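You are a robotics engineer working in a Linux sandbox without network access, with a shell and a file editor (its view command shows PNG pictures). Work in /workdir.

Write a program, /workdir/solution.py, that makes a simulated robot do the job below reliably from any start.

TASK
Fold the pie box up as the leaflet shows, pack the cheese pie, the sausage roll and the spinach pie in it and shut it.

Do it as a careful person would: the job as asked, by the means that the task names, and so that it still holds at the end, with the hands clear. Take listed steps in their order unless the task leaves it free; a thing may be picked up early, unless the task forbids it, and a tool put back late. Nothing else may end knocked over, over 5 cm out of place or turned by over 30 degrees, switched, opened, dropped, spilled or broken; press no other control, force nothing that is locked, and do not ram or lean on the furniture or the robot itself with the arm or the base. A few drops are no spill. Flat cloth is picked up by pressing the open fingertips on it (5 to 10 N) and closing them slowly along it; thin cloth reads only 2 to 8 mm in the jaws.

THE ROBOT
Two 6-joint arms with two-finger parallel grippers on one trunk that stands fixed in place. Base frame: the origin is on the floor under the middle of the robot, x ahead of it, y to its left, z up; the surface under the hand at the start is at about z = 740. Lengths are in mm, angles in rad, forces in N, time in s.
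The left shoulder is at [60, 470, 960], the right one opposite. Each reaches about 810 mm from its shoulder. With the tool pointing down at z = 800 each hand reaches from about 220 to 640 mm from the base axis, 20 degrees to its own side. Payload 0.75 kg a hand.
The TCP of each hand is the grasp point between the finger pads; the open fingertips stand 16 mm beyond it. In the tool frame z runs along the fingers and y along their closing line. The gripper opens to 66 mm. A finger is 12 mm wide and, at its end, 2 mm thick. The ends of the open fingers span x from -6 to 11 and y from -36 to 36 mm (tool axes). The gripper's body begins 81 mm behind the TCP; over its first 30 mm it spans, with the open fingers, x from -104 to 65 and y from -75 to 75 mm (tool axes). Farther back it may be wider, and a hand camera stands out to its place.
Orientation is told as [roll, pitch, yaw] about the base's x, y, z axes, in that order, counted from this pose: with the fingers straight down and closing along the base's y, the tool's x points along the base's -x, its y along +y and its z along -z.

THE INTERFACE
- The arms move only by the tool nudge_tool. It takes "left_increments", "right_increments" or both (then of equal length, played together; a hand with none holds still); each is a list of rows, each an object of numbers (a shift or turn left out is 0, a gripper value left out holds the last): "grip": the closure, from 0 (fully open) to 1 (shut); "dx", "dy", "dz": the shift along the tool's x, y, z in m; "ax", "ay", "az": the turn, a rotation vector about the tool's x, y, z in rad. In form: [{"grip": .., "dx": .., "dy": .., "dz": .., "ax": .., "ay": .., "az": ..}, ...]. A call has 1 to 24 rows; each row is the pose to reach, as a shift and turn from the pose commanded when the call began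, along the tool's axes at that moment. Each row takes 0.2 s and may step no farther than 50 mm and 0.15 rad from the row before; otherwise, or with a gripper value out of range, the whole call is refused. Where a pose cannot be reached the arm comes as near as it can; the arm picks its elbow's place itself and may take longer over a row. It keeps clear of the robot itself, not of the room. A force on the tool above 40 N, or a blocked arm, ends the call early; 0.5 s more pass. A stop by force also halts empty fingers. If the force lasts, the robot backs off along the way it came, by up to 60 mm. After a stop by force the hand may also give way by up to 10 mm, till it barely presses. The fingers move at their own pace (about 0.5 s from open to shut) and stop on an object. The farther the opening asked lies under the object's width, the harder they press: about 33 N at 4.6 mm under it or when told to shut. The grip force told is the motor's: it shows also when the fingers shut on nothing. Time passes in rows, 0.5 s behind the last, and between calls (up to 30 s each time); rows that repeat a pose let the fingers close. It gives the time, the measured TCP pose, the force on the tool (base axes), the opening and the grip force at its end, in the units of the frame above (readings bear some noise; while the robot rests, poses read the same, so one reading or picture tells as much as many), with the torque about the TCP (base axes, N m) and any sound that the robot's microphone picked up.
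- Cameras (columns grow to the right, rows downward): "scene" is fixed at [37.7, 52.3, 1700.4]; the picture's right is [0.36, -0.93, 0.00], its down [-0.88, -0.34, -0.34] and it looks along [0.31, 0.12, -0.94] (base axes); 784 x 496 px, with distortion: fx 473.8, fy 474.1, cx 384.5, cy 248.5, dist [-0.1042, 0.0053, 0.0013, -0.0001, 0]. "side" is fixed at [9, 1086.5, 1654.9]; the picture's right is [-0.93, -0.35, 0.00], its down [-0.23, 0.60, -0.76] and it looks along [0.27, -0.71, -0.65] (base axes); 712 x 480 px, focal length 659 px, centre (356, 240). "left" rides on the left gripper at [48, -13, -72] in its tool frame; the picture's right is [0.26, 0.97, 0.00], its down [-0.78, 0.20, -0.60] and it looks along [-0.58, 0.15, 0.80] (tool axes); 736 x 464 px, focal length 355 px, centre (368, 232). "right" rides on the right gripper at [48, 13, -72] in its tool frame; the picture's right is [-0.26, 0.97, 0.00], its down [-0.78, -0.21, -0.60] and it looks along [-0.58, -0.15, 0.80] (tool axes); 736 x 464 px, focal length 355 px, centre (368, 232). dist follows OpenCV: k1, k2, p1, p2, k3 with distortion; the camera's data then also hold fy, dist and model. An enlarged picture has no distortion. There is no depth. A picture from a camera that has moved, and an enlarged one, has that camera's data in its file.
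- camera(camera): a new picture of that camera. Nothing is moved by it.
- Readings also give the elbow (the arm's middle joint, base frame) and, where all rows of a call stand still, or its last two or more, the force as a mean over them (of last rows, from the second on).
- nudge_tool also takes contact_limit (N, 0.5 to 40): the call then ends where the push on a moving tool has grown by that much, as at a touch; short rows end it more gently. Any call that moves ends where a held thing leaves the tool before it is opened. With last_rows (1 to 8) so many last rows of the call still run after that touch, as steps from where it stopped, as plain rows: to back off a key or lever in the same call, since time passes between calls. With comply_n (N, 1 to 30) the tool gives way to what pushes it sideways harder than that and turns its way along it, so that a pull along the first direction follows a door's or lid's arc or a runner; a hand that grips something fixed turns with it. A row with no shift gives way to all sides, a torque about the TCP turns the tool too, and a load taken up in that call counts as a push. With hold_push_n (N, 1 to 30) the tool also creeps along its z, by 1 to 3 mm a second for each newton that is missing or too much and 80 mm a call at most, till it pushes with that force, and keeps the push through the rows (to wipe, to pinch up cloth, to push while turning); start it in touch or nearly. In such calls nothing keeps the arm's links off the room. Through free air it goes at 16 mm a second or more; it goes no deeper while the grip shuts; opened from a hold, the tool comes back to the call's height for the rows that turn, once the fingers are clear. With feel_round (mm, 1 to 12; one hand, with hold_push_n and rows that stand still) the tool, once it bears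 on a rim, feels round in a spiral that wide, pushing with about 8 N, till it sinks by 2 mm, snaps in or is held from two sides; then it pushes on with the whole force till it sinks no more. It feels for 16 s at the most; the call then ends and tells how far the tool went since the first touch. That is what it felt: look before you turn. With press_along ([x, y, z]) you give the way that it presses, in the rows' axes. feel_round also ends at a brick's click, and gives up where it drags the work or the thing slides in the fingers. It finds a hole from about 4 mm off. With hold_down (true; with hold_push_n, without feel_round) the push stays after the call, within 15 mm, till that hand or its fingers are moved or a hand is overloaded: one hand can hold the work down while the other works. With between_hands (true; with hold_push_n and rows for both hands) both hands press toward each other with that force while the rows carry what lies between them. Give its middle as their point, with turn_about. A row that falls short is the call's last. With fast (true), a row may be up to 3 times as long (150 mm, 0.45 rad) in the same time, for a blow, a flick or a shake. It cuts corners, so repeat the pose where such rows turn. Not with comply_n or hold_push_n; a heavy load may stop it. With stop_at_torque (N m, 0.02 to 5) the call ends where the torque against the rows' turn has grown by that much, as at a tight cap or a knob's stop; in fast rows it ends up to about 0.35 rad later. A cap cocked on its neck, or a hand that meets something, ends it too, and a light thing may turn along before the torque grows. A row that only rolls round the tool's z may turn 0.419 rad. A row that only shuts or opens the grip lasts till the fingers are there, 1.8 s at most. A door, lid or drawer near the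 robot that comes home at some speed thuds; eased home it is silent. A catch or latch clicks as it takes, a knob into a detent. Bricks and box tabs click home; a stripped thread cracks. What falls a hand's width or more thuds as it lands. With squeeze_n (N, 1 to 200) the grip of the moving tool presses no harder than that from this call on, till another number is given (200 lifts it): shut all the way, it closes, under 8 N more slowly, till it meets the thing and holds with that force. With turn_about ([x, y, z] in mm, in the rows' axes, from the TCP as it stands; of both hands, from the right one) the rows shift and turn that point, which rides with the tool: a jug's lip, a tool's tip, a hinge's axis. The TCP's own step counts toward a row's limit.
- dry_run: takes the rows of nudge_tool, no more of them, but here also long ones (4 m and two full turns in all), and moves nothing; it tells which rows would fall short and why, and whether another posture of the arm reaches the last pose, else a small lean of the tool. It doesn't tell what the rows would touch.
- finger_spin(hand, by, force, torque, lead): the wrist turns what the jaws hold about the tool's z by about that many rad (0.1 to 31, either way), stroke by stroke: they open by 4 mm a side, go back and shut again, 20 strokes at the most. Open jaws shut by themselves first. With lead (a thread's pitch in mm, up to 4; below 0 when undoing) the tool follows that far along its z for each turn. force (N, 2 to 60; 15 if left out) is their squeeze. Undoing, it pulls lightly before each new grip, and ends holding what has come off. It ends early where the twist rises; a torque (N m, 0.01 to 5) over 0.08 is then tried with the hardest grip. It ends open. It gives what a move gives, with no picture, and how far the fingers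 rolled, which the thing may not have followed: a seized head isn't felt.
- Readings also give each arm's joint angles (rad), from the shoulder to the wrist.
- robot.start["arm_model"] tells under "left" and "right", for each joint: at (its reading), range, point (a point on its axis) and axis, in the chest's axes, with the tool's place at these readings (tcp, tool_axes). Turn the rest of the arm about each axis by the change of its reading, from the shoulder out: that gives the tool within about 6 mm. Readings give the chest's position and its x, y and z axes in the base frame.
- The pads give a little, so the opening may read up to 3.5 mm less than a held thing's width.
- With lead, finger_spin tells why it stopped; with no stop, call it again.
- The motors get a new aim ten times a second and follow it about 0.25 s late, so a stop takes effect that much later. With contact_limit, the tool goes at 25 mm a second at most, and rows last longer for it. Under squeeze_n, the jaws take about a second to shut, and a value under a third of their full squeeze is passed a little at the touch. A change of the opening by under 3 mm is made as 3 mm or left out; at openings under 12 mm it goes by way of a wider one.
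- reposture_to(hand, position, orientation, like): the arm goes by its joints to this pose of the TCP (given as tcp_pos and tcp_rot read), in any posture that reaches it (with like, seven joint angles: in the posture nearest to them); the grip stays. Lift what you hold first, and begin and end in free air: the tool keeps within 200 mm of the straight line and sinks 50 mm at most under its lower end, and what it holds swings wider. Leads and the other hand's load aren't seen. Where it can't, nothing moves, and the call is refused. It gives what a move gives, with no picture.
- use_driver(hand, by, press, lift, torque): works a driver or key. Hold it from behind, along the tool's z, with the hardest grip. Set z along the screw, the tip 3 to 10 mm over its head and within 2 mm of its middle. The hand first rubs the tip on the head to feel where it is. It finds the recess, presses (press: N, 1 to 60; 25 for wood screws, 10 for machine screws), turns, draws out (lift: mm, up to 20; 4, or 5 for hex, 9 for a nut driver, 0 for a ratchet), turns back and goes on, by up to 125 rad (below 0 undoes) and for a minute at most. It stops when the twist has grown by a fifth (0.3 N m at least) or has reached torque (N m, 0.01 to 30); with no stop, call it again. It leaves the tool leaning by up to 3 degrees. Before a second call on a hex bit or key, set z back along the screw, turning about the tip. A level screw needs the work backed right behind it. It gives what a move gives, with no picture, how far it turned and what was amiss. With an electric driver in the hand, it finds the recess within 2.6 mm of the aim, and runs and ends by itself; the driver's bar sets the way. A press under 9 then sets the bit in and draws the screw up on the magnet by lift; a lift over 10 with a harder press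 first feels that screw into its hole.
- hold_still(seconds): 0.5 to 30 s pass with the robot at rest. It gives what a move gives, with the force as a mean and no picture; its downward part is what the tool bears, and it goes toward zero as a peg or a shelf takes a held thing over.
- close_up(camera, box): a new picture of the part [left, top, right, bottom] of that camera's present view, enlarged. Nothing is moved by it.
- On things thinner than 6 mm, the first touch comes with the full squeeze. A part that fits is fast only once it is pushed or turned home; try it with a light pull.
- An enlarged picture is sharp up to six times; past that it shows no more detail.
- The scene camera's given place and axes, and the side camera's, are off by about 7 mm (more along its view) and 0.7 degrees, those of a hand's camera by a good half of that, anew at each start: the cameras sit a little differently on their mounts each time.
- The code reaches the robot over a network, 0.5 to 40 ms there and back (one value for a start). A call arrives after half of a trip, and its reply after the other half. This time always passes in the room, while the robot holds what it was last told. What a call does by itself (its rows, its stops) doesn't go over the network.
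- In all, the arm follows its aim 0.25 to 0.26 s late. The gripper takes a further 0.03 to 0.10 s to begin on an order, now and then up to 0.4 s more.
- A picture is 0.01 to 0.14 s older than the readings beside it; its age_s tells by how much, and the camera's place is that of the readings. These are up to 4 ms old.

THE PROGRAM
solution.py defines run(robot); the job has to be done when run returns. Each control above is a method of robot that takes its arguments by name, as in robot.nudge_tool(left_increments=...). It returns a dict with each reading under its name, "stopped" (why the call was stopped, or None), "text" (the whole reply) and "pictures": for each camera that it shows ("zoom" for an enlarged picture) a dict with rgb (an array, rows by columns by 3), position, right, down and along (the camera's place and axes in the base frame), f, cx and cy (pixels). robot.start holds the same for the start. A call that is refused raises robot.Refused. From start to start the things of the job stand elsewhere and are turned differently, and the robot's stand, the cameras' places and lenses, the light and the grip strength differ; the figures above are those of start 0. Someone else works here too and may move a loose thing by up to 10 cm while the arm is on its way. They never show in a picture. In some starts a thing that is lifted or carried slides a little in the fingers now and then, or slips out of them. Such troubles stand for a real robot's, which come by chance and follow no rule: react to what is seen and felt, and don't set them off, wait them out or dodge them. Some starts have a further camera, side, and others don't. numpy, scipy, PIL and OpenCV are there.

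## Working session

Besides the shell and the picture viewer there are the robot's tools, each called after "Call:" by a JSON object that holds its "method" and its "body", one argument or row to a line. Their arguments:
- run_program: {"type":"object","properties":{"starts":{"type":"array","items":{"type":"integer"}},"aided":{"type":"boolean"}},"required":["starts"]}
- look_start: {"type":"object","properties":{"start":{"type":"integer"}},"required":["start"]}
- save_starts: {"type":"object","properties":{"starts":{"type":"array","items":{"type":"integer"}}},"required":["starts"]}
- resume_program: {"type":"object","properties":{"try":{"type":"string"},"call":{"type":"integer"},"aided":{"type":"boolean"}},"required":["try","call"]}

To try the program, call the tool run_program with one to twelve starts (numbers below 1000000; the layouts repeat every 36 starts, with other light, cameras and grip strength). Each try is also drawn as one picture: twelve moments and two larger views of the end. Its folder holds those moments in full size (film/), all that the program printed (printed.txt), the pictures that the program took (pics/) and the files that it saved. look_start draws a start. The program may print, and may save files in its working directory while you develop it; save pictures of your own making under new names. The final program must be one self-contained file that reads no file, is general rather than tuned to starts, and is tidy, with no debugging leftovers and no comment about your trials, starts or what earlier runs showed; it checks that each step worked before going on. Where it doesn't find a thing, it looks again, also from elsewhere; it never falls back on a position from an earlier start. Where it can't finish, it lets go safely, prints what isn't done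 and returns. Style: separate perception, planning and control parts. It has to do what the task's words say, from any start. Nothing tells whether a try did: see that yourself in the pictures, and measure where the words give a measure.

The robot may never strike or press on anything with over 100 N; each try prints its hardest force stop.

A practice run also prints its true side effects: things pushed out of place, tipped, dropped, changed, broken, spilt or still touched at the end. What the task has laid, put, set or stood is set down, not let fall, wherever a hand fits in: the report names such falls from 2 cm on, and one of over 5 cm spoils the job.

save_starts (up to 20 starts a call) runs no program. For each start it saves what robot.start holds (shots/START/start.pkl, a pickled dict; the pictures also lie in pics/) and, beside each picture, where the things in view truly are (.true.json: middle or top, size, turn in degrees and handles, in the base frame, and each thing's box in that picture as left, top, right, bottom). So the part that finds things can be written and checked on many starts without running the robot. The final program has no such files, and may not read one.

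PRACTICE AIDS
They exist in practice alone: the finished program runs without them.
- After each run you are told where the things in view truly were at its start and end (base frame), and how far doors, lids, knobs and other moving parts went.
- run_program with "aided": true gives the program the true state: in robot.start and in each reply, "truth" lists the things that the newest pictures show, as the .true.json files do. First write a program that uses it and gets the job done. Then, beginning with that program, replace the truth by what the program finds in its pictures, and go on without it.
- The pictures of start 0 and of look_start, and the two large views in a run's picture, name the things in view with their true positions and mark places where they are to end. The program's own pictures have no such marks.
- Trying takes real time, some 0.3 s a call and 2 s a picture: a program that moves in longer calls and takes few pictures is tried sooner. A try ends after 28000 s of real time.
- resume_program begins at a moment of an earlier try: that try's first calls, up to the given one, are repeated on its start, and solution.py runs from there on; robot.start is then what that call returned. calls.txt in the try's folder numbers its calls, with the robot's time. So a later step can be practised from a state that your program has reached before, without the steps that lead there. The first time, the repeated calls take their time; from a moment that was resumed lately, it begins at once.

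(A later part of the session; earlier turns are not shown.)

```bash
cd /workdir; cat src/d_space.py src/e_motion.py
```

```text
OPEN = 66.0
OTHER = {"left": "right", "right": "left"}
ROOM = {"table": block(170, 900, -900, 900, 700, TABLE, 3000), "deck": block(-400, 184, -800, 800, 760, 838, 25)}
FOREARM = block(-32, 32, -32, 32, -20, 320, 40)


@lru_cache(None)
def gripper_parts(width):
    """The parts of the gripper in its tool frame."""
    parts = {}
    for name, s in (("plus", 1), ("minus", -1)):
        def cut(x0, x1, y0, y1, back):
            return (x0, x1, *sorted((s * (width / 2 + y0), s * (width / 2 + y1))), TIP[2] - back)

        parts[name + " finger"] = frustum(cut(-24, 21, 4.5, 28, 53), cut(-4.5, 8.5, 0, 2, 0), 12)
        parts[name + " knuckle"] = frustum(cut(-36, 27, 0, 32, 92), cut(-24, 21, 0, 28, 53))
    for name, (x0, x1, y, near, far) in {"rail": (-40, 26, 75, 92, 118), "camera": (26, 62, 25, 84, 112),
                                         "housing": (-117, -30, 23, 108, 158), "wrist": (-32, 32, 32, 118, 230)}.items():
        parts[name] = block(x0, x1, -y, y, TIP[2] - far, TIP[2] - near, 25)
    return parts


def arm_parts(arm, q, width):
    pose = arm.pose(q)
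    parts = {name: part.placed(pose) for name, part in gripper_parts(round(width)).items()}
    joints = arm.chain(q)[2]
    wrist = pose.p - WRIST * pose.R[:, 2]
    z = unit(joints[3] - wrist)
    x = unit(np.cross(z, UP))
    parts["forearm"] = FOREARM.placed(Pose(wrist, np.stack([x, np.cross(z, x), z], 1)))
    return parts


def tool_pose(point, lean, tilt, spin, tip=TIP):
    """The pose that puts a fingertip at the point, the tool's top tilted toward the azimuth lean (all in degrees).

    With no spin, the finger on the tool's +y side is the lower one.
    """
    outward = vec(np.cos(rad(lean)), np.sin(rad(lean)), 0)
    z = -outward * np.sin(rad(tilt)) - UP * np.cos(rad(tilt))
    y = outward * np.cos(rad(tilt)) - UP * np.sin(rad(tilt))
    R = np.stack([np.cross(y, z), y, z], 1) @ turn((0, 0, rad(spin)))
    return Pose(point - R @ tip, R)


class Space:
    """What stands around one arm, to tell how clear of it a posture is."""

    def __init__(self, arm, things, box=None):
        self.arm = arm
        solids = {**ROOM, **things}
        for name, frame in (box.frames() if box else {}).items():
            if frame(PANELS[name].corners)[:, 2].max() > TABLE + 5:
                solids[name] = PANELS[name].solid.placed(frame)
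        self.solids = Solids(solids)

    def nearest(self, q, width, touch=()):
        """The least gap with its part and thing. The fingers may meet what is named in touch."""
        parts = Solids(arm_parts(self.arm, q, width))
        gaps = parts.gaps(self.solids)
        for j, name in enumerate(self.solids.names):
            if name in touch:
                gaps[[part.endswith("finger") for part in parts.names], j] = 99
            elif name.startswith("other"):
                gaps[:, j] -= 10
        i, j = np.unravel_index(gaps.argmin(), gaps.shape)
        return float(gaps[i, j]), parts.names[i], self.solids.names[j]

    def gap(self, q, width, touch=()):
        return self.nearest(q, width, touch)[0]

    def stride(self, a, b):
        """Roughly how far any part of the hand goes from one posture to the other."""
        return norm((b - a) * (550, 550, 400, 170, 230, 120))

    def route(self, start, goal, width, margin=25):
        """Postures to swing through from start to goal, or None."""
        arm = self.arm
        ends = [(q, arm.pose(q).p, min(self.gap(q, width) - 2, margin)) for q in (start, goal)]
        nodes = [start, goal, arm.home]
        for q in (start, goal):
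            pose = arm.pose(q)
            back, inward = -pose.R[:, 2], unit((arm.shoulder - pose.p) * (1, 1, 0))
            for shift in (50 * back, 110 * back, 60 * UP, 130 * UP, 200 * UP + 50 * inward, 290 * UP + 110 * inward,
                          110 * back + 110 * UP, 200 * back + 30 * UP, 130 * UP + 150 * arm.side * vec(0, 1, 0)):
                found = arm.solve(pose + shift, q, slack=0.5)
                if found is not None and self.gap(found, width) > min(margin, ends[0][2] + 10, ends[1][2] + 10):
                    nodes.append(found)

        def clear(a, b):
            count = 1 + int(self.stride(a, b) / 18)
            for i in sorted(range(1, count), key=lambda i: -(i & -i)):
                q = a + (b - a) * i / count
                need = min([margin] + [gap + 0.15 * self.stride(q, end) for end, _, gap in ends])
                if self.gap(q, width) < need:
                    return False
            return True

        cost = np.array([[self.stride(a, b) + 60 for b in nodes] for a in nodes])
        checked = set()
        while True:
            lengths, before = dijkstra(cost, indices=0, return_predecessors=True)
            if not np.isfinite(lengths[1]):
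                return None
            path = [1]
            while path[0] != 0:
                path.insert(0, before[path[0]])
            for i, j in zip(path, path[1:]):
                if (i, j) not in checked and not clear(nodes[i], nodes[j]):
                    cost[i, j] = cost[j, i] = 0
                    break
                checked.add((i, j))
            else:
                return [nodes[i] for i in path[1:]]


class Trouble(Exception):
    """A step that did not go as planned."""


SAG = vec(0, -0.0125, -0.009, 0.002, 0, -0.002)
FRICTION = vec(0.0045, 0.007, 0.0085, 0.002, 0.004, 0.005)
STIFFNESS = 2.0


class Motion:
    """Moves the arms along paths of true tool poses, making up for the joints' sag and friction."""

    def __init__(self, robot):
        self.robot = robot
        self.arms = {h: Arm(h, robot.start) for h in HANDS}
        self.read(robot.start)
        self.aim, self.goal, self.way, self.sure = {}, {}, {}, {}
        for hand in HANDS:
            self.forget(hand)
            self.sure[hand] = False

    def read(self, reply):
        self.reply = reply
        for hand, arm in self.arms.items():
            arm.q = np.array(reply[hand + "_joint angles"])[JOINTS]
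        return reply

    def forget(self, hand):
        """Takes the arm's command to be where the arm is."""
        arm = self.arms[hand]
        self.aim[hand], self.goal[hand], self.way[hand] = arm.nominal(arm.q), arm.q.copy(), np.zeros(6)
        self.sure[hand] = False

    def pose(self, hand):
        return self.arms[hand].pose()

    def meant(self, hand):
        """The pose that the hand was last sent to."""
        return self.arms[hand].pose(self.goal[hand])

    def force(self, hand):
        return np.array(self.reply[hand + "_contact_force"], float)

    def width(self, hand):
        return self.reply[hand + "_width"]

    def postures(self, hand, poses, tip=TIP, slack=0.3):
        arm, result = self.arms[hand], [self.goal[hand]]
        for pose in poses:
            q = arm.solve(pose, result[-1], tip, slack)
            if q is None:
                raise Trouble("the %s hand cannot reach %s" % (hand, np.round(pose.p)))
            result.append(q)
        return result[1:]

    def command(self, hand, q):
        """The pose to command so that the arm goes on to the posture."""
        arm = self.arms[hand]
        self.way[hand] = np.clip(self.way[hand] + (q - self.goal[hand]) / 0.004, -1, 1)
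        self.goal[hand] = q
        low, high = arm.limits.T
        return arm.nominal(np.clip(q + SAG + FRICTION * self.way[hand], low + 0.005, high - 0.005))

    def play(self, rows, grip=None, press=None, **options):
        """Plays rows of joint postures, {hand: [q]}; tells why the call was stopped, if it was."""
        count = max(len(r) for r in rows.values())
        for first in range(0, count, 24):
            request, played = {}, {}
            for hand, postures in rows.items():
                played[hand] = [(self.goal[hand], self.aim[hand])]
                for i in range(first, min(first + 24, count)):
                    q = postures[min(i, len(postures) - 1)]
                    played[hand].append((q, self.within_step(played[hand][-1][1], self.command(hand, q))))
                closure = (grip or {}).get(hand)
                request[hand + "_increments"] = [self.row(hand, pose, closure) for _, pose in played[hand][1:]]
                if press is not None:
                    options["press_along"] = (self.aim[hand].R.T @ press).tolist()
            reply = self.read(self.robot.nudge_tool(**request, **options))
            self.follow(played, press, options.get("hold_push_n", 0))
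            if reply["stopped"]:
                return reply["stopped"]
        return None

    def follow(self, played, press, push):
        """Works out where the last call has left the commands."""
        stop = self.reply["stopped"] or ""
        on_line = "lies on the row's line" in stop
        for hand, arm in self.arms.items():
            if "force" in stop and not on_line or hand + " hand out of reach" in self.reply["text"]:
                self.forget(hand)
            elif hand in played:
                now = arm.nominal(arm.q)
                self.aim[hand] = played[hand][-1][1]
                if stop:
                    marks = [pose for _, pose in played[hand]]
                    between = [a.toward(b, s) for a, b in zip(marks, marks[1:]) for s in np.linspace(0, 1, 9)]
                    self.aim[hand] = min(between, key=lambda pose: norm(pose.p - now.p))
                    self.goal[hand], self.sure[hand] = arm.q.copy(), False
                if press is not None:
                    crept = press * ((now.p - arm.nominal(self.goal[hand]).p) @ press)
                    self.aim[hand] += crept + press * push / STIFFNESS
                    q = arm.solve(self.meant(hand) + crept, self.goal[hand], slack=0.3)
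                    self.goal[hand], self.sure[hand] = arm.q.copy() if q is None else q, False

    @staticmethod
    def within_step(start, pose):
        shift, angle = start.gap(pose)
        return start.toward(pose, min(1.0, 49 / max(shift, 1e-9), 0.147 / max(angle, 1e-9)))

    def row(self, hand, pose, grip):
        step = self.aim[hand].inverse() @ pose
        values = np.r_[step.p / 1000, turn_vector(step.R)]
        row = {key: float(v) for key, v in zip(("dx", "dy", "dz", "ax", "ay", "az"), values)}
        if grip is not None:
            row["grip"] = float(grip)
        return row

    def regain(self, hand):
        """In free air: sets the command anew in absolute terms, once it is no longer known exactly."""
        if not self.sure[hand]:
            pose = self.command(hand, self.goal[hand])
            angles = Rotation.from_matrix(pose.R @ FINGERS_DOWN).as_euler("xyz")
            self.read(self.robot.reposture_to(hand=hand, position=pose.p.tolist(), orientation=angles.tolist(),
                                              like=self.reply[hand + "_joint angles"]))
            self.aim[hand], self.sure[hand] = pose, True

    def line(self, hand, *poses, step=30.0, rest=0, tip=TIP):
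        """Postures along straight lines from the present goal through the poses."""
        path, start = [], self.meant(hand)
        for pose in poses:
            shift, angle = start.gap(pose)
            count = max(1, int(np.ceil(max(shift / step, angle / 0.12))))
            path += [start.toward(pose, (i + 1) / count) for i in range(count)]
            start = pose
        return self.postures(hand, path + [start] * rest, tip)

    def swing(self, hand, *goals):
        """Postures along straight lines in joint space."""
        arm, path = self.arms[hand], []
        start = self.goal[hand]
        for goal in goals:
            marks = [arm.nominal(start + (goal - start) * s) for s in np.linspace(0, 1, 13)]
            gaps = np.array([a.gap(b) for a, b in zip(marks, marks[1:])])
            effort = np.r_[0, np.cumsum(np.maximum(gaps[:, 0] / 38, gaps[:, 1] / 0.125) + 1e-6)]
            count = int(np.ceil(effort[-1]))
            shares = np.interp(np.linspace(0, effort[-1], count + 1)[1:], effort, np.linspace(0, 1, 13))
            path += [start + (goal - start) * s for s in shares]
            start = goal
        return path

    def move(self, hand, *poses, step=30.0, rest=0, grip=None, **options):
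        return self.play({hand: self.line(hand, *poses, step=step, rest=rest)}, {hand: grip}, **options)

    def wait(self, seconds):
        self.read(self.robot.hold_still(seconds=seconds))
```

```bash
cd /workdir; cat dev/x0.py dev/x1.py dev/e4.py dev/e5.py; cat mk lg
```

```text
# ---------------------------------------------------------------- dev helpers
import pickle, time
np.set_printoptions(precision=1, suppress=True, linewidth=200)
_LOG=open('log.txt','w')
def log(*a):
    _LOG.write(' '.join(str(x) for x in a)+'\n'); _LOG.flush()
SH={'front wall':'FW','back wall':'BW','left front ear':'LFE','right front ear':'RFE','left back ear':'LBE','right back ear':'RBE','left outer wall':'LO','right outer wall':'RO','left wall top':'LT','right wall top':'RT','left inner wall':'LI','right inner wall':'RI','lid':'LID','left lid wing':'LW','right lid wing':'RW','tuck flap':'TK'}
def tr(r):
    o=[]
    for t in r.get('truth',[]):
        n=t['name']
        if n=='pie box': o.insert(0,'box(%d,%d,%d)%s'%(*t['centre'][:2],t['yaw'],' TILT%d'%t['tilt'] if t['tilt'] else ''))
        elif n.startswith('pie box') and 'now' in t and abs(t['now'])>0.5: o.append('%s=%d'%(SH.get(n[8:],n[8:]),t['now']))
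    return ' '.join(o[:1]+sorted(o[1:]))
_B=[None]
def truebox(m):
    t=[t for t in m.reply['truth'] if t['name']=='pie box']
    if t: _B[0]=on_table(*t[0]['centre'][:2],rad(t[0]['yaw']))
    return _B[0]
def sh(m,h,tag='',off=(2,0,16)):
    B=truebox(m); p=m.pose(h); a=m.meant(h); snd=[l for l in m.reply['text'].split('\n') if any(k in l for k in('sound','click','reach','clear','heard'))]
    log('%s t%.0f %s tip%s lag%s F%s w%.0f'%(tag,m.reply['time_s'],h[0],B.inverse()(p(off)),B.R.T@(p.p-a.p),B.R.T@m.force(h),m.width(h)),tr(m.reply),(m.reply['stopped'] or '')[:60],*snd)
_CAM={}
def cam(m,c):
    if c not in _CAM: _CAM[c]=m.robot.start['pictures'].get(c) or m.robot.camera(camera=c)['pictures'][c]
    return _CAM[c]
def zoom(m,c,P,half):
    d=cam(m,c)
    R=np.array([d['right'],d['down'],d['along']]); q=R@(np.array(P)-d['position']); H,W=d['rgb'].shape[:2]
    x=d['f']*q[0]/q[2]+d['cx']; y=d['f']*q[1]/q[2]+d['cy']; h=min(d['f']*half/q[2],H/2-1,W/3-1)
    x=np.clip(x,1.5*h,W-1.5*h); y=np.clip(y,h,H-h)
    return m.robot.close_up(camera=c,box=[int(x-h*1.5),int(y-h),int(x+h*1.5),int(y+h)])
def shot(m,cam='side',at=(0,0,50),half=170): return zoom(m,cam,truebox(m)(at),half)
def tool(B,tip,lean,tilt,spin=0.0,off=(2,0,16)):
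    """tool in box frame; lean = azimuth (deg) toward which the top leans"""
    l=vec(np.cos(rad(lean)),np.sin(rad(lean)),0); z=-l*np.sin(rad(tilt))-UP*np.cos(rad(tilt)); y=l*np.cos(rad(tilt))-UP*np.sin(rad(tilt))
    R=np.stack([np.cross(y,z),y,z],1)@turn((0,0,rad(spin)))
    return B@Pose(np.array(tip,float)-R@np.array(off,float),R)
half=[(0,-111.5),(5.3,-112.9),(8.7,-116.2),(11,-122.7),(88.5,-122.7),(89.5,-120.8),(118,-119),(143,-105),(143,-64.7),(139,-60),(155.5,-59.4),(155.6,-56.3),(222.3,-53.3),(222.5,-43),(224,-41),(224,-21),(222.5,-19),(222.5,19),(224,21),(224,41),(222.5,43),(222.3,53.3),(155.6,56.3),(155.5,59.4),(139,60),(143,64.8),(143,105),(118,119),(89.5,121),(88,123),(83.5,123.3),(83.7,124.5),(91.7,125.8),(101.3,130),(111.7,137.6),(120,146.3),(128,156.3),(138.1,172),(138.1,212.4),(83.5,232),(83,236.8),(78.7,237),(78.7,273),(76.4,282.5),(71,289.2),(65,293.5),(56.5,295),(0,295)]
OUT=np.array(half+[(-u,v) for u,v in half[::-1]],float)
def _samp(O,step=4):
    P=[];N=[]
    for a,b in zip(O,np.roll(O,-1,0)):
        L=np.linalg.norm(b-a)
        if L<4: continue
        n=max(1,int(L/step)); t=(b-a)/L
        for k in range(n): P.append(a+(b-a)*(k+.5)/n); N.append([t[1],-t[0]])
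    return np.array(P),np.array(N)
def pnp(d,Bx):
    P,N=_samp(OUT); NO=len(P); mc=map_coordinates
    for su in(1,-1):
        for sv in(1,-1):
            S=np.array([(84.6,18.7),(88.1,18.7),(88.1,43.2),(84.6,43.2)])*[su,sv]
            p,n=_samp(S[::-1] if su*sv>0 else S,3); P=np.vstack([P,p]); N=np.vstack([N,n])
    im=cv2.GaussianBlur(d['rgb'].astype(np.float32),(0,0),0.8); s=im.sum(2)+3
    ch=(im[...,0]-im[...,2])/s; dark=cv2.dilate((s<0.55*np.percentile(s,75)).astype(np.uint8),np.ones((5,5),np.uint8)); dark=cv2.morphologyEx(dark,cv2.MORPH_OPEN,np.ones((13,13),np.uint8))
    R0=nearest_rotation(np.array([d['right'],d['down'],d['along']])); t0=np.array(d['position']); B=Bx.R
    X=Bx(np.c_[P,np.full(len(P),1.5)]); X2=X+np.c_[N,np.zeros(len(N))]@B.T; T=np.c_[-N[:,1],N[:,0],np.zeros(len(N))]@B.T
    def pr(x,X):
        q=(X-t0-x[:3])@(R0@turn(x[3:]/200).T).T; return q[:,:2]/np.maximum(q[:,2:],1)*d['f']+[d['cx'],d['cy']]-0.5
    x=np.zeros(6)
    for rng in(45,35,25,18,12,8,5,4,3,3):
        p=pr(x,X); t=pr(x,X+T)-p; t/=np.linalg.norm(t,axis=1)[:,None]+1e-9; n=np.c_[t[:,1],-t[:,0]]; n*=np.sign(((pr(x,X2)-p)*n).sum(1))[:,None]
        k=np.arange(-rng-2,rng+2.1,0.5); q=p[:,None]+k[None,:,None]*n[:,None]
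        pro=mc(ch,[q[...,1],q[...,0]],order=1,cval=np.nan); dk=mc(dark,[q[...,1],q[...,0]],order=0,cval=1)
        g=pro[:,:-4]-pro[:,4:]; g[~np.isfinite(g)|(dk[:,:-4]+dk[:,4:]>0)]=0
        g=g*np.exp(-0.5*(k[2:-2]/rng)**2)
        j=g.argmax(1); ok=(g.max(1)>0.02)&(j>0)&(j<g.shape[1]-1)&(dk[:,dk.shape[1]//2]==0)
        if rng>12: ok[NO:]=False
        jj=np.clip(j,1,g.shape[1]-2); i=np.arange(len(j)); a,b,c=g[i,jj-1],g[i,jj],g[i,jj+1]
        off=k[2:-2][jj]+0.25*(a-c)/np.minimum(a-2*b+c,-1e-9); tg=p+off[:,None]*n
        f=lambda x:np.r_[((pr(x,X[ok])-tg[ok])*n[ok]).sum(1),x/15*max(1,rng/6)*0.3]
        r=least_squares(f,x,loss='cauchy',f_scale=max(0.5,rng/6)); x=r.x
    C=np.linalg.inv(r.jac.T@r.jac)*0.25
    return Pose(t0,R0.T),Pose(t0+x[:3],turn(x[3:]/200)@R0.T),C,ok.sum(),np.median(np.abs(r.fun[:-6]))
def fit_arm(arm,obs):
    S=np.r_[rad([.4,.4,.4,2,2,2]),3,3,3,[.007]*3,2,2,2,[.007]*3]; piv=Pose(arm.shoulder)
    def put(x):
        x=x*S; arm.offsets=x[:6]; arm.mount=small_pose(x[6:12]); arm.stand=piv@small_pose(x[12:])@piv.inverse()
    def res(x):
        put(x); o=[x]
        for q,rel,true,C in obs:
            c=arm.pose(q)@rel@arm.mount; e=np.r_[true.p-c.p,200*turn_vector(true.R@c.R.T)]
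            o.append(np.linalg.solve(np.linalg.cholesky(C+np.eye(6)*0.9**2),e))
        return np.concatenate(o)
    r=least_squares(res,np.zeros(18)); put(r.x); return r
def save_cal(m): return {h:(a.offsets.tolist(),[a.mount.p.tolist(),turn_vector(a.mount.R).tolist()],[a.stand.p.tolist(),turn_vector(a.stand.R).tolist()]) for h,a in m.arms.items()}
def load_cal(m,c):
    for h,a in m.arms.items(): a.offsets=np.array(c[h][0]); a.mount=Pose(c[h][1][0],turn(c[h][1][1])); a.stand=Pose(c[h][2][0],turn(c[h][2][1]))
def parkq(m,h):
    a=m.arms[h]; return a.posture(Pose((330,a.side*430,1020),FINGERS_DOWN))
def park(m,*hs,grip=None): m.play({h:m.swing(h,parkq(m,h)) for h in hs},{h:grip for h in hs})
def calibrate(m):
    B=truebox(m); I=Pose()
    for h in HANDS:
        arm=m.arms[h]; obs=[]; C0=B((0,50,0)); az=deg(np.arctan2(*(arm.shoulder-C0)[1::-1]))
        for spin,dl,tilt in((-190,35,25),(-140,-40,35),(-90,0,5),(-60,45,35),(0,-30,20),(50,10,35)):
            best=None
            for back in range(0,300,20):
                T=tool(I,(0,0,0),az+dl,tilt,spin); al=T.R@unit((-0.35,0,0.93))
                c=C0+al/al[2]*230+unit((arm.shoulder-C0)*[1,1,0])*back
                T=Pose(c-T.R@vec(48,0,-72),T.R); q=arm.posture(T)
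                if arm.ease(q)>0.1 and 250<T.p[0]<520: best=q; break
            if best is None: log('no pose',h,spin); continue
            m.play({h:m.swing(h,best)+[best]},{h:0}); d=m.robot.camera(camera=h)['pictures'][h]
            c0,c,C,n,med=pnp(d,B); log(h,spin,back,best,n,'%.2f'%med,'lag',m.pose(h).p-m.meant(h).p)
            if n>50 and med<0.5: obs.append((arm.q.copy(),arm.nominal(arm.q).inverse()@c0,c,C))
        r=fit_arm(arm,obs); log(h,'off',deg(arm.offsets),'mount',arm.mount.p,'rms %.2f'%np.sqrt(np.mean(r.fun[18:]**2)))
        park(m,h)
    log('CAL=',save_cal(m))
TN={'front wall':'front','back wall':'back','lid':'lid','tuck flap':'tuck'}
for _s in('left','right'): TN.update({_s+' front ear':_s+' front ear',_s+' back ear':_s+' back ear',_s+' outer wall':_s+' outer',_s+' wall top':_s+' top',_s+' inner wall':_s+' inner',_s+' lid wing':_s+' wing'})
_A={}
def truestate(m):
    for t in m.reply.get('truth',[]):
        if t['name'][8:] in TN: _A[TN[t['name'][8:]]]=t['now']
    return Box(truebox(m),_A)
THINGS={'leaflet':frustum((660,760,-60,400,TABLE),(800,820,-60,400,TABLE+300),40)}
def space(m,h,box=None):
    o=OTHER[h]; return Space(m.arms[h],{**THINGS,**{'other '+n:s for n,s in arm_parts(m.arms[o],m.arms[o].q,m.width(o)).items()}},box or truestate(m))
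def near(sp,q,width,lim=6,touch=('table',)):
    parts=Solids(arm_parts(sp.arm,q,width)); g=parts.gaps(sp.solids); o=[]
    for j,n in enumerate(sp.solids.names):
        if n in touch: g[[p.endswith('finger') for p in parts.names],j]=99
        if g[:,j].min()<lim: o.append('%s/%s:%d'%(n.replace(' ','_'),parts.names[g[:,j].argmin()].replace('plus ','+').replace('minus ','-'),g[:,j].min()))
    return o
def sh(m,h,tag='',off=(2,0,16)):
    S=truestate(m); B=S.pose; p=m.pose(h); a=m.meant(h); snd=[l[:150] for l in m.reply['text'].split('\n') if any(k in l for k in('sound','click','reach','clear','heard'))]
    f=lambda v:'[%s]'%' '.join('%.0f'%x for x in v)
    log('%s t%.0f %s tip%s lag%s F%s'%(tag,m.reply['time_s'],h[0],f(B.inverse()(p(off))),f(B.R.T@(p.p-a.p)),f(B.R.T@m.force(h))),tr(m.reply),*near(space(m,h),m.arms[h].q,m.width(h)),(m.reply['stopped'] or '')[:70],*snd)
    if 'out of reach' in m.reply['text']: raise Trouble('reach')
def run(robot):
    m=Motion(robot); load_cal(m,CAL); robot.camera(camera='scene'); m.wait(0.5)
    try: go(m)
    except Trouble as e: log('TROUBLE',e)
def expect(m,pose=None,**ang): pass
I0=on_table(0,0,0)
def check(m,h,qs,width):
    sp=space(m,h,Box(I0))
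    for q in qs:
        g=sp.nearest(q,width,('table',))
        if g[0]<2: raise Trouble('would hit %s at %s'%(g,m.arms[h].pose(q).p))
def goto(m,h,T,grip=None):
    a=m.arms[h]; q=a.posture(T,slack=0.25) if isinstance(T,Pose) else T
    if q is None: raise Trouble('unreachable %s'%T.p)
    m.regain(h); w=m.width(h) if grip is None else max(m.width(h),66*(1-grip)); check(m,h,[q],w)
    r=space(m,h).route(m.goal[h],q,w)
    if r is None: raise Trouble('no route %s %s'%(space(m,h).nearest(q,w),space(m,h).nearest(m.goal[h],w)))
    return m.play({h:m.swing(h,*r)},{h:grip})
def home(m,h,grip=None): goto(m,h,m.arms[h].home,grip)
def mv(m,h,*P,step=30,rest=0,grip=None,tip=TIP,**k):
    qs=m.line(h,*P,step=step,rest=rest,tip=np.array(tip,float)); check(m,h,qs,m.width(h)); return m.play({h:qs},{h:grip},**k)
def press(m,h,F=10,rows=6,**k): return m.move(h,m.meant(h),rest=rows,hold_push_n=F,press=-UP,**k)
def lift(m,h,d,**k): return mv(m,h,m.meant(h)+np.array(d,float),**k)
def hold_at(m,h,at,lean,tilt,s,F=10,grip=1):
    B=truebox(m); f=lambda w=12: tool(B,(*at,w),lean,tilt,s)
    goto(m,h,f(30),grip); mv(m,h,f()); press(m,h,F,hold_down=True); sh(m,h,'hold')
def turn2(m,at,vias,F=5,tilt=30,spin=180,lean={'left':40,'right':-105}):
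    B=truebox(m)
    def T(h,V,w): return tool(I0,V((*at[h],w))-vec(0,0,TABLE),lean[h],tilt,spin)
    for h in HANDS: goto(m,h,T(h,B,30),1); mv(m,h,T(h,B,12))
    m.play({h:[m.goal[h]]*7 for h in HANDS},hold_push_n=F,press=-UP)
    for h in HANDS: sh(m,h,'down')
    for V in vias:
        n=int(max(B.gap(V)[0],B.gap(V)[1]*200)/12)+1; w={h:m.meant(h)((2,0,16))[2]-TABLE for h in HANDS}
        rows={h:m.postures(h,[T(h,B.toward(V,(i+1)/n),w[h]) for i in range(n)]) for h in HANDS}
        for h in HANDS: check(m,h,rows[h][-1:],0)
        m.play(rows,hold_push_n=F,press=-UP); B=V
        for h in HANDS: sh(m,h,'drag')
    expect(m,vias[-1]); m.play({h:m.line(h,m.meant(h)+vec(0,0,50)) for h in HANDS})
    for h in HANDS: sh(m,h,'off')
def flap(m,h,hinge,lean,tilt,s,of=(2,0,16)):
    """pose of a finger tip given in polar terms about a hinge"""
    B=truebox(m); o=vec(np.cos(rad(lean)),np.sin(rad(lean)),0); H=vec(*hinge,1)
    return lambda r,a,t=tilt,dz=0,az=lean: tool(B,H+o*r*np.cos(rad(a))+UP*(r*np.sin(rad(a))+dz),az,t,s,of)
def scoop(m,h,hinge,lean,tilt,L,s,over=6,gap=12,hs=(0,12,24,40,54),X=14,R=None):
    of=(2,34 if s==0 else -34,16); f=flap(m,h,hinge,lean,tilt,s,of); inw=-truebox(m).R@vec(np.cos(rad(lean)),np.sin(rad(lean)),0); R=R or L
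    goto(m,h,f(L+gap,0,dz=30),0); mv(m,h,f(L+gap,0,dz=9)); press(m,h,2); sh(m,h,'s-down',of)
    w0=m.meant(h)(of)[2]-TABLE-1
    mv(m,h,f(L-over,0,dz=w0),step=3,rest=1,hold_push_n=2,press=-UP,tip=of); sh(m,h,'slid',of)
    T=m.meant(h); arc=lambda c:(R-np.sqrt(R*R-max(c-4,0)**2)+X*(1-np.exp(-c/14))+0.08*c)*inw+c*UP
    for c0,c1 in zip(hs,hs[1:]):
        mv(m,h,*[T+arc(c) for c in np.linspace(c0,c1,4)[1:]],tip=of); sh(m,h,'arc%d'%c1,of)
    return f,of
def path(m,h,f,pts,of=(2,0,16),n=6,**k):
    for a,b in zip(pts,pts[1:]):
        mv(m,h,*[f(*(np.array(a)+(np.array(b)-np.array(a))*(i+1)/n)) for i in range(n)],tip=of,**k); sh(m,h,'at%s'%list(b),of)
def tipshot(m,h,of,half=40):
    s=1 if h=='left' else -1; R=nearest_rotation(np.array([[0.26*s,0.97,0],[-0.78,0.2*s,-0.6],[-0.58,0.15*s,0.8]])); q=R@(np.array(of)-vec(48,-13*s,-72)); x,y=355*q[:2]/q[2]+(368,232)
    m.robot.close_up(camera=h,box=[int(x-half*1.5),int(y-half),int(x+half*1.5),int(y+half)])
def go(m):
    hold_at(m,'left',(-25,47),90,30,0,F=8)
    f,of=scoop(m,'right',(-30,-58.5),-90,25,64,0)
    f=flap(m,'right',(-30,-58.5),-90,40,0,of)
    path(m,'right',f,[(75,40,30),(78,8,45)],of,n=4); m.regain('right'); sh(m,'right','regain',of)
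    path(m,'right',f,[(78,8,45),(56,12,45),(48,50,45),(44,100,45),(44,135,50),(44,155,50)],of); shot(m)
    press(m,'right',5); sh(m,'right','pressed',of); m.wait(8)
    lift(m,'right',(0,0,15)); path(m,'right',f,[(44,140,50),(48,120,50),(55,70,45),(90,50,45)],of); shot(m)
    lift(m,'left',(0,0,50)); sh(m,'left')
def go(m):
    hold_at(m,'right',(70,-10),0,30,180,F=25)
    for (hinge,L,tilt) in(((-88.5,-85),54.5,8),((-88.5,85),54.5,14),((-83,190),55,20),((-159.6,0),62.7,14)):
        h='left'; lean=180; inw=truebox(m).R@vec(1,0,0)
        s=0; of=(2,34,16); f=flap(m,h,hinge,lean,tilt,s,of)
        z=lambda:'%.1f'%(m.pose(h)(of)[2]-TABLE)
        goto(m,h,f(L+14,0,dz=30),0); mv(m,h,f(L+14,0,dz=9)); press(m,h,5,8); sh(m,h,'down'+z(),of)
        for ov in(12,28):
            w0=m.meant(h)(of)[2]-TABLE-1
            mv(m,h,f(L-ov,0,dz=w0),step=3,rest=1,hold_push_n=5,press=-UP,tip=of); sh(m,h,'slid%d '%tilt+z(),of)
        T=m.meant(h)
        for c in(8,16,30,45): mv(m,h,T+(c*UP+(c*c/110)*inw),step=3,tip=of); sh(m,h,'up%d'%c,of)
        mv(m,h,T+(45*UP-60*inw),T+(70*UP-60*inw),tip=of); sh(m,h,'off',of)
#!/bin/bash
cat src/a_geo.py src/b_box.py src/c_arm.py src/d_space.py src/e_motion.py dev/x0.py "$@" > solution.py; python3 -m py_compile solution.py
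#!/bin/bash
d=$(ls -d runs/[0-9]* | tail -1); echo $d; cut -c1-${W:-230} $d/log.txt | tail -${1:-60}
python3 dev/mont.py $((10#${d:5:3})) ${2:-3} ${3:-520} 0.75 ${4:-0:} | cut -c1-10 >/dev/null
```

View /workdir/pics/leaflet.png

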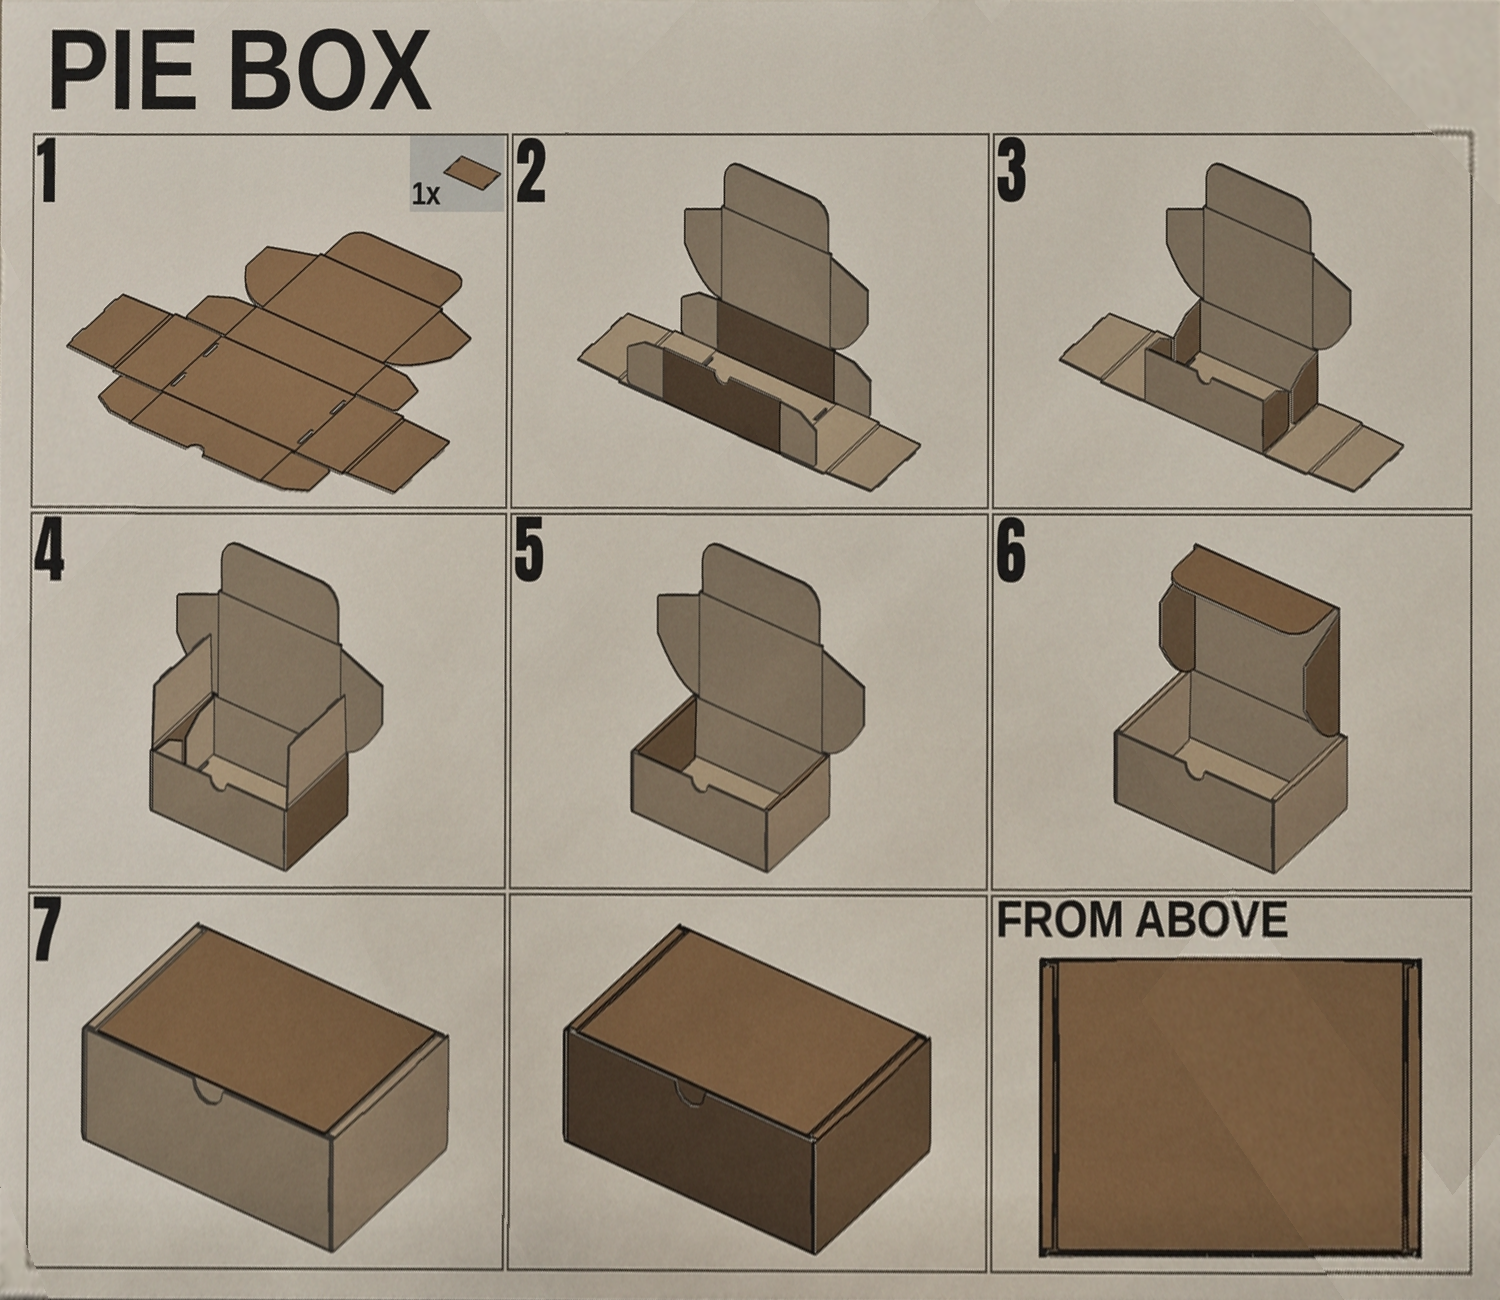

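View /workdir/start0/pics/000_side.png

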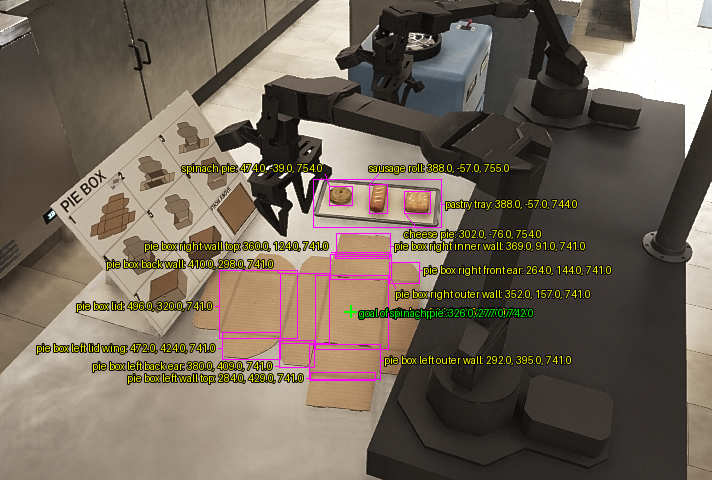

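View /workdir/start0/pics/000_scene.png

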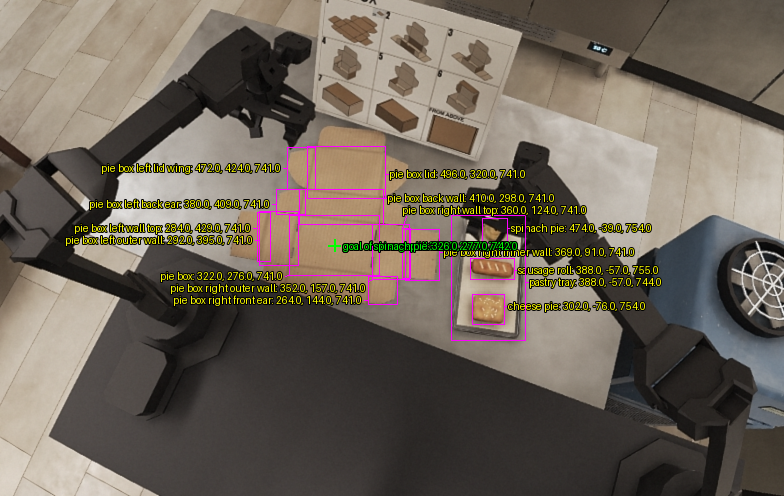

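```bash
cd /workdir; cat runs/011_start1/log.txt 2>/dev/null | cut -c1-220 | tail -50; echo; cat runs/028_start1/log.txt | cut -c1-220; python3 -c "import mujoco" 2>&1; cat shots/0/pics/000_scene.true.json | head -c 3000
```

```text
 t=3.2 | l p[298.8 310.7 836.1] e[-0.5 -2.1  9.1] a[ 0.3  0.4 -0.5] F[ 0.3 -0.6  2. ] w65.9 | r p[328.7  90.8 776.9] e[-1.8 -7.4 -7.1] a[-1.6  0.8 -0.1] F[-2.6 -5.4  1.1] w0.0
STOP stopped in row 9 (right hand): the force on the tool changed by as much as was asked; the commanded pose now lies on the row's line, as far along as the tool got
 t=7.2 | l p[298.5 311.6 835.7] e[-0.8 -1.2  8.7] a[ 0.6  0.5 -0.6] F[ 0.2  0.5 -0.6] w65.9 | r p[333.5 100.8 754.2] e[ 4.2  8.5 -1. ] a[ 1.  -0.5 -0.1] F[-5.1 -9.7 16.9] w0.0
STOP stopped in row 10 (left hand): the force on the tool changed by as much as was asked; the commanded pose now lies on the row's line, as far along as the tool got
 t=10.4 | l p[302.7 310.2 768.7] e[0. 0. 0.] a[-0.  -0.1 -0.4] F[ 2.1 -1.   1.1] w65.9 | r p[334.5 102.8 754. ] e[ 5.2 10.5 -1.2] a[ 1.4 -0.8 -0.1] F[-4.2 -8.4 17.5] w0.0
 t=13.4 | l p[297.4 298.5 767. ] e[-1.6 23.1 -1.7] a[1.5 1.1 2.1] F[-5.  18.2  4.3] w66.2 | r p[341.7  98.9 754.4] e[12.4  6.6 -0.8] a[ 1.2 -0.8 -0.8] F[ -2.9 -10.6  16.5] w0.0
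box[377, 179, 741] y-91 t0
[0, 0, 2] p[296.8 297.8 766.7] e[-2.2 22.4 -4. ] F[-3.2 18.  -0.4] box[377, 179, 741] y-91 t0
[0, 0, 2] p[294.8 297.5 766.9] e[-4.2 22.1 -5.8] F[-2.2 16.6 -3.3] box[377, 179, 741] y-90 t0
[0, 0, 2] p[293.7 297.  768. ] e[-5.3 21.6 -6.7] F[-2.9 16.  -3.8] box[377, 179, 741] y-90 t0 LFE=1
[0, 0, 4] p[293.7 296.7 772.8] e[-5.3 21.3 -5.9] F[-2.6 16.2 -2.3] box[377, 179, 741] y-90 t0 LFE=6
[1, 0, 5] p[293.8 296.  777.2] e[-5.1 21.6 -6.5] F[-3.2 17.  -1.1] box[377, 179, 741] y-90 t0 LFE=11
[2, 0, 5] p[293.8 294.7 782.2] e[-4.9 22.3 -6.5] F[-3.5 18.3  0.3] box[377, 179, 741] y-90 t0 LFE=16
[4, 0, 6] p[294.2 291.8 789.7] e[-4.1 23.4 -5. ] F[-4.1 18.8  5.9] box[377, 179, 741] y-90 t0 LFE=25
[8, 0, 8] p[295.1 286.4 798.3] e[-2.4 25.9 -4.4] F[-7.1 23.8 12.5] box[377, 179, 741] y-90 t0 LFE=36
STOP stopped in row 4 (left hand): the force on the tool passed its limit at 44 N (the readings are from after the stop); the commanded pose is now the measured one
[10, 0, 6] p[296.6 272.  813.2] e[ 0.2 21.5  4.5] F[0.2 0.7 2.4] box[377, 179, 741] y-90 t0 LFE=58 FW=1
[12, 0, 3] p[296.  268.5 813.8] e[ 0.8 29.9  2.1] F[-2.1  6.9  6.3] box[378, 178, 741] y-89 t0 LFE=60
[12, 0, 0] p[292.7 252.5 813.3] e[-1.2 25.8  1.6] F[-2.7  2.6  0.8] box[379, 173, 741] y-89 t0 LFE=29
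[12, 0, 0] p[291.8 239.8 813.7] e[-0.9 25.1  2. ] F[-2.1  3.7  1.1] box[379, 173, 741] y-89 t0 LFE=29
[-20, 0, 0] p[293.9 255.5 812. ] e[-0.9 20.9  0.3] F[ 3.7 -2.4 -1.6] box[379, 173, 741] y-89 t0 LFE=29
[-20, 0, 0] p[296.2 274.8 812.2] e[-0.6 20.3  0.5] F[ 3.  -2.9 -2.7] box[379, 173, 741] y-89 t0 LFE=29
[-30, 0, 0] p[298.  305.  813.4] e[-2.  20.7  1.7] F[ 3.6 -1.6 -1.6] box[379, 173, 741] y-89 t0 LFE=29
box[379, 173, 741] y-89 t0 LFE=29
box[379, 173, 741] y-89 t0 LFE=29
box[379, 173, 741] y-89 t0 LFE=29
 t=33.1 | l p[298.  305.  813.4] e[-2.  20.7  1.7] a[1.2 1.6 2.5] F[ 3.6 -1.6 -1.6] w65.9 | r p[343.7  98.2 754.8] e[14.4  5.9 -0.4] a[ 1.3 -0.6 -0.9] F[ 0.3 -0.1  0.3] w0.0

hold t83 r tip[67 -15 5] lag[-14 -0 0] F[12 -6 21] box(377,183,-96) 
down-0.1 t88 l tip[-148 -88 -0] lag[2 2 -0] F[-3 -3 18] box(380,188,-97) 
slid8 0.1 t91 l tip[-144 -87 0] lag[-19 2 -0] F[-21 -7 13] box(380,189,-96) 
slid8 0.6 t93 l tip[-145 -86 1] lag[0 0 0] F[1 2 -1] box(385,181,-91) LFE=1 stopped in row 7 (right hand): the force on the tool passed its limit 
up8 t94 l tip[-145 -85 11] lag[-0 1 2] F[0 -1 -3] box(385,181,-91) LFE=1 
up16 t96 l tip[-143 -82 20] lag[-0 4 3] F[-0 -0 -3] box(385,181,-91) LFE=1 
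up30 t97 l tip[-137 -83 33] lag[0 3 2] F[-1 -0 -4] box(385,181,-91) LFE=1 
up45 t99 l tip[-128 -83 48] lag[-2 4 3] F[-1 -1 -3] box(385,181,-91) LFE=1 
off t100 l tip[-204 -76 74] lag[1 4 4] F[0 -1 -3] box(385,181,-91) LFE=1 
down0.7 t106 l tip[-157 89 1] lag[-0 4 0] F[-1 -1 9] box(385,181,-91) 
slid14 0.6 t108 l tip[-143 87 1] lag[-1 1 -0] F[-2 -4 1] box(383,170,-91) 
slid14 1.0 t110 l tip[-142 90 1] lag[-6 6 0] F[-5 -5 7] box(383,161,-92) 
up8 t112 l tip[-142 81 4] lag[-2 -1 -6] F[-0 -0 -3] box(383,159,-93) 
up16 t113 l tip[-139 81 10] lag[-1 -0 -7] F[-1 -2 -3] box(383,159,-93) 
up30 t114 l tip[-133 81 25] lag[-1 -1 -6] F[-0 -1 -4] box(383,159,-93) 
up45 t116 l tip[-124 81 39] lag[-2 -1 -7] F[-1 -0 -2] box(383,159,-93) 
off t118 l tip[-202 78 63] lag[-2 -1 -8] F[-0 -1 -3] box(383,159,-93) 
down0.9 t123 l tip[-151 191 1] lag[1 1 -0] F[-2 -2 7] box(383,159,-93) 
slid20 1.4 t126 l tip[-140 194 1] lag[-14 4 -0] F[-6 -8 5] box(383,159,-93) leaflet/housing:5 
slid20 1.9 t128 l tip[-139 179 2] lag[-4 2 -0] F[-4 -8 6] box(382,154,-99) 
up8 t129 l tip[-137 175 3] lag[-2 -2 -7] F[-1 -1 -2] box(382,153,-99) 
up16 t130 l tip[-134 174 8] lag[-0 -4 -10] F[1 3 -2] box(382,153,-99) 
up30 t132 l tip[-126 173 20] lag[1 -5 -12] F[-0 -1 -2] box(382,153,-99) 
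up45 t134 l tip[-118 175 35] lag[-1 -4 -12] F[-1 -1 -2] box(382,153,-99) 
off t135 l tip[-197 168 62] lag[-2 -3 -10] F[1 -0 -2] box(382,153,-99) LFE=1 
down0.6 t141 l tip[-236 -4 1] lag[0 -4 -0] F[-0 -3 9] box(382,153,-99) LFE=1 
slid14 1.2 t143 l tip[-222 -2 1] lag[-4 -1 -0] F[-4 -3 3] box(382,146,-99) LFE=1 
slid14 0.8 t145 l tip[-222 5 1] lag[-3 2 0] F[-3 -3 6] box(380,128,-98) LFE=1 
up8 t146 l tip[-218 -1 6] lag[2 -2 -3] F[-1 -0 -4] box(380,127,-98) LFE=1 
up16 t148 l tip[-217 -1 14] lag[1 -3 -3] F[-1 -0 -2] box(380,127,-98) LFE=1 
up30 t149 l tip[-212 -1 28] lag[-0 -3 -2] F[-1 -1 -2] box(380,127,-98) LFE=1 
up45 t151 l tip[-202 -2 43] lag[0 -3 -2] F[-2 0 -3] box(380,127,-98) LFE=1 
off t152 l tip[-279 -1 68] lag[1 -4 -3] F[-0 -0 -2] box(380,127,-98) LFE=1 
{"time_s": 0.0, "things": [{"name": "pie box", "centre": [322.0, 276.0, 741.0], "size": [181.0, 117.0, 2.0], "yaw": -76.0, "tilt": 0, "foot_top_z": [740.0, 742.0], "box": [289, 215, 379, 275]}, {"name": "cheese pie", "centre": [302.0, -76.0, 754.0], "size": [64.0, 54.0, 21.0], "yaw": -78.0, "tilt": 0, "foot_top_z": [744.0, 765.0], "box": [472, 294, 504, 324]}, {"name": "pie box inside", "top": [326.0, 277.0, 742.0], "size": [142.0, 91.0], "yaw": -76.0}, {"name": "sausage roll", "centre": [388.0, -57.0, 755.0], "size": [85.0, 33.0, 22.0], "yaw": -78.0, "tilt": 0, "foot_top_z": [744.0, 766.0], "box": [470, 258, 514, 279]}, {"name": "spinach pie", "centre": [474.0, -39.0, 754.0], "size": [54.0, 54.0, 20.0], "yaw": -78.0, "tilt": 0, "foot_top_z": [744.0, 763.0], "box": [482, 218, 507, 242]}, {"name": "pastry tray", "centre": [388.0, -57.0, 744.0], "size": [140.0, 280.0, 8.0], "yaw": -78.0, "tilt": 0, "foot_top_z": [740.0, 748.0], "box": [451, 215, 525, 340]}, {"name": "pie box right inner wall", "centre": [369.0, 91.0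, 741.0], "handles": [[374.0, 68.0, 741.0]], "moves": "turns", "axis": [-0.97, -0.24, 0.0], "pivot": [361.0, 121.0, 741.0], "now": 0.0, "shut_open": [90.0, 0.0], "box": [405, 229, 439, 280]}, {"name": "pie box left back ear", "centre": [380.0, 409.0, 741.0], "handles": [[371.0, 428.0, 741.0]], "moves": "turns", "axis": [0.97, 0.24, 0.0], "pivot": [389.0, 384.0, 741.0], "now": 0.0, "shut_open": [90.0, 0.0], "box": [276, 189, 305, 214]}, {"name": "pie box right wall top", "centre": [360.0, 124.0, 741.0], "moves": "turns", "axis": [-0.97, -0.24, 0.0], "pivot": [360.0, 126.0, 741.0], "now": 0.0, "shut_open": [90.0, 0.0], "box": [402, 228, 410, 278]}, {"name": "pie box back wall", "centre": [410.0, 298.0, 741.0], "moves": "turns", "axis": [0.24, -0.97, 0.0], "pivot": [379.0, 290.0, 741.0], "now": -0.0, "shut_open": [90.0, 0.0], "box": [299, 189, 383, 224]}, {"name": "pie box left outer wall", "centre": [292.0, 395.0, 741.0], "moves": "turns", "axis": [0.97, 0.24, 0.0], "pivot": [300.0, 364.0, 741.0], "now": -0.0, "shut_open": [90.0, 0.0], "box": [259, 211, 298, 265]}, {"name": "pie box left lid wing", "centre": [472.0, 424.0, 741.0], "handles": [[477.0, 450.0, 741.0]], "moves": "turns", "axis": [0.97, 0.24, 0.0], "pivot": [475.0, 400.0, 741.0], "now": 0.0, "shut_open": [90.0, 0.0], "box": [287, 147, 315, 189]}, {"name": "pie box left wall top", "centre": [284.0, 429.0, 741.0], "moves": "turns", "axis": [0.97, 0.24, 0.0], "pivot": [284.0, 426.0, 741.0], "now": 0.0, "shut_open": [90.0, 0.0], "box": [257, 212, 270, 261]}, {"name": "pie box right outer wall", "centre": [352.0, 157.0, 741.0], "moves": "turns", "axis": [-0.97, -0.24, 0.0], "pivot": [344.0, 188.0, 741.0], "now": -0.0, "shut_open": [90.0, 0.0], "box": [372, 224, 409, 279]}, {"name": "pie box right front ear", "centre":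 [264.0, 144.0, 741.0], "handles": [[272.0, 125.0, 741.0]], "moves": "turns", "axis": [-0.97, -0.24, 0.0], "pivot": [255.0, 168.0, 741.0], "now": -0.0, "shut_open": [90
```

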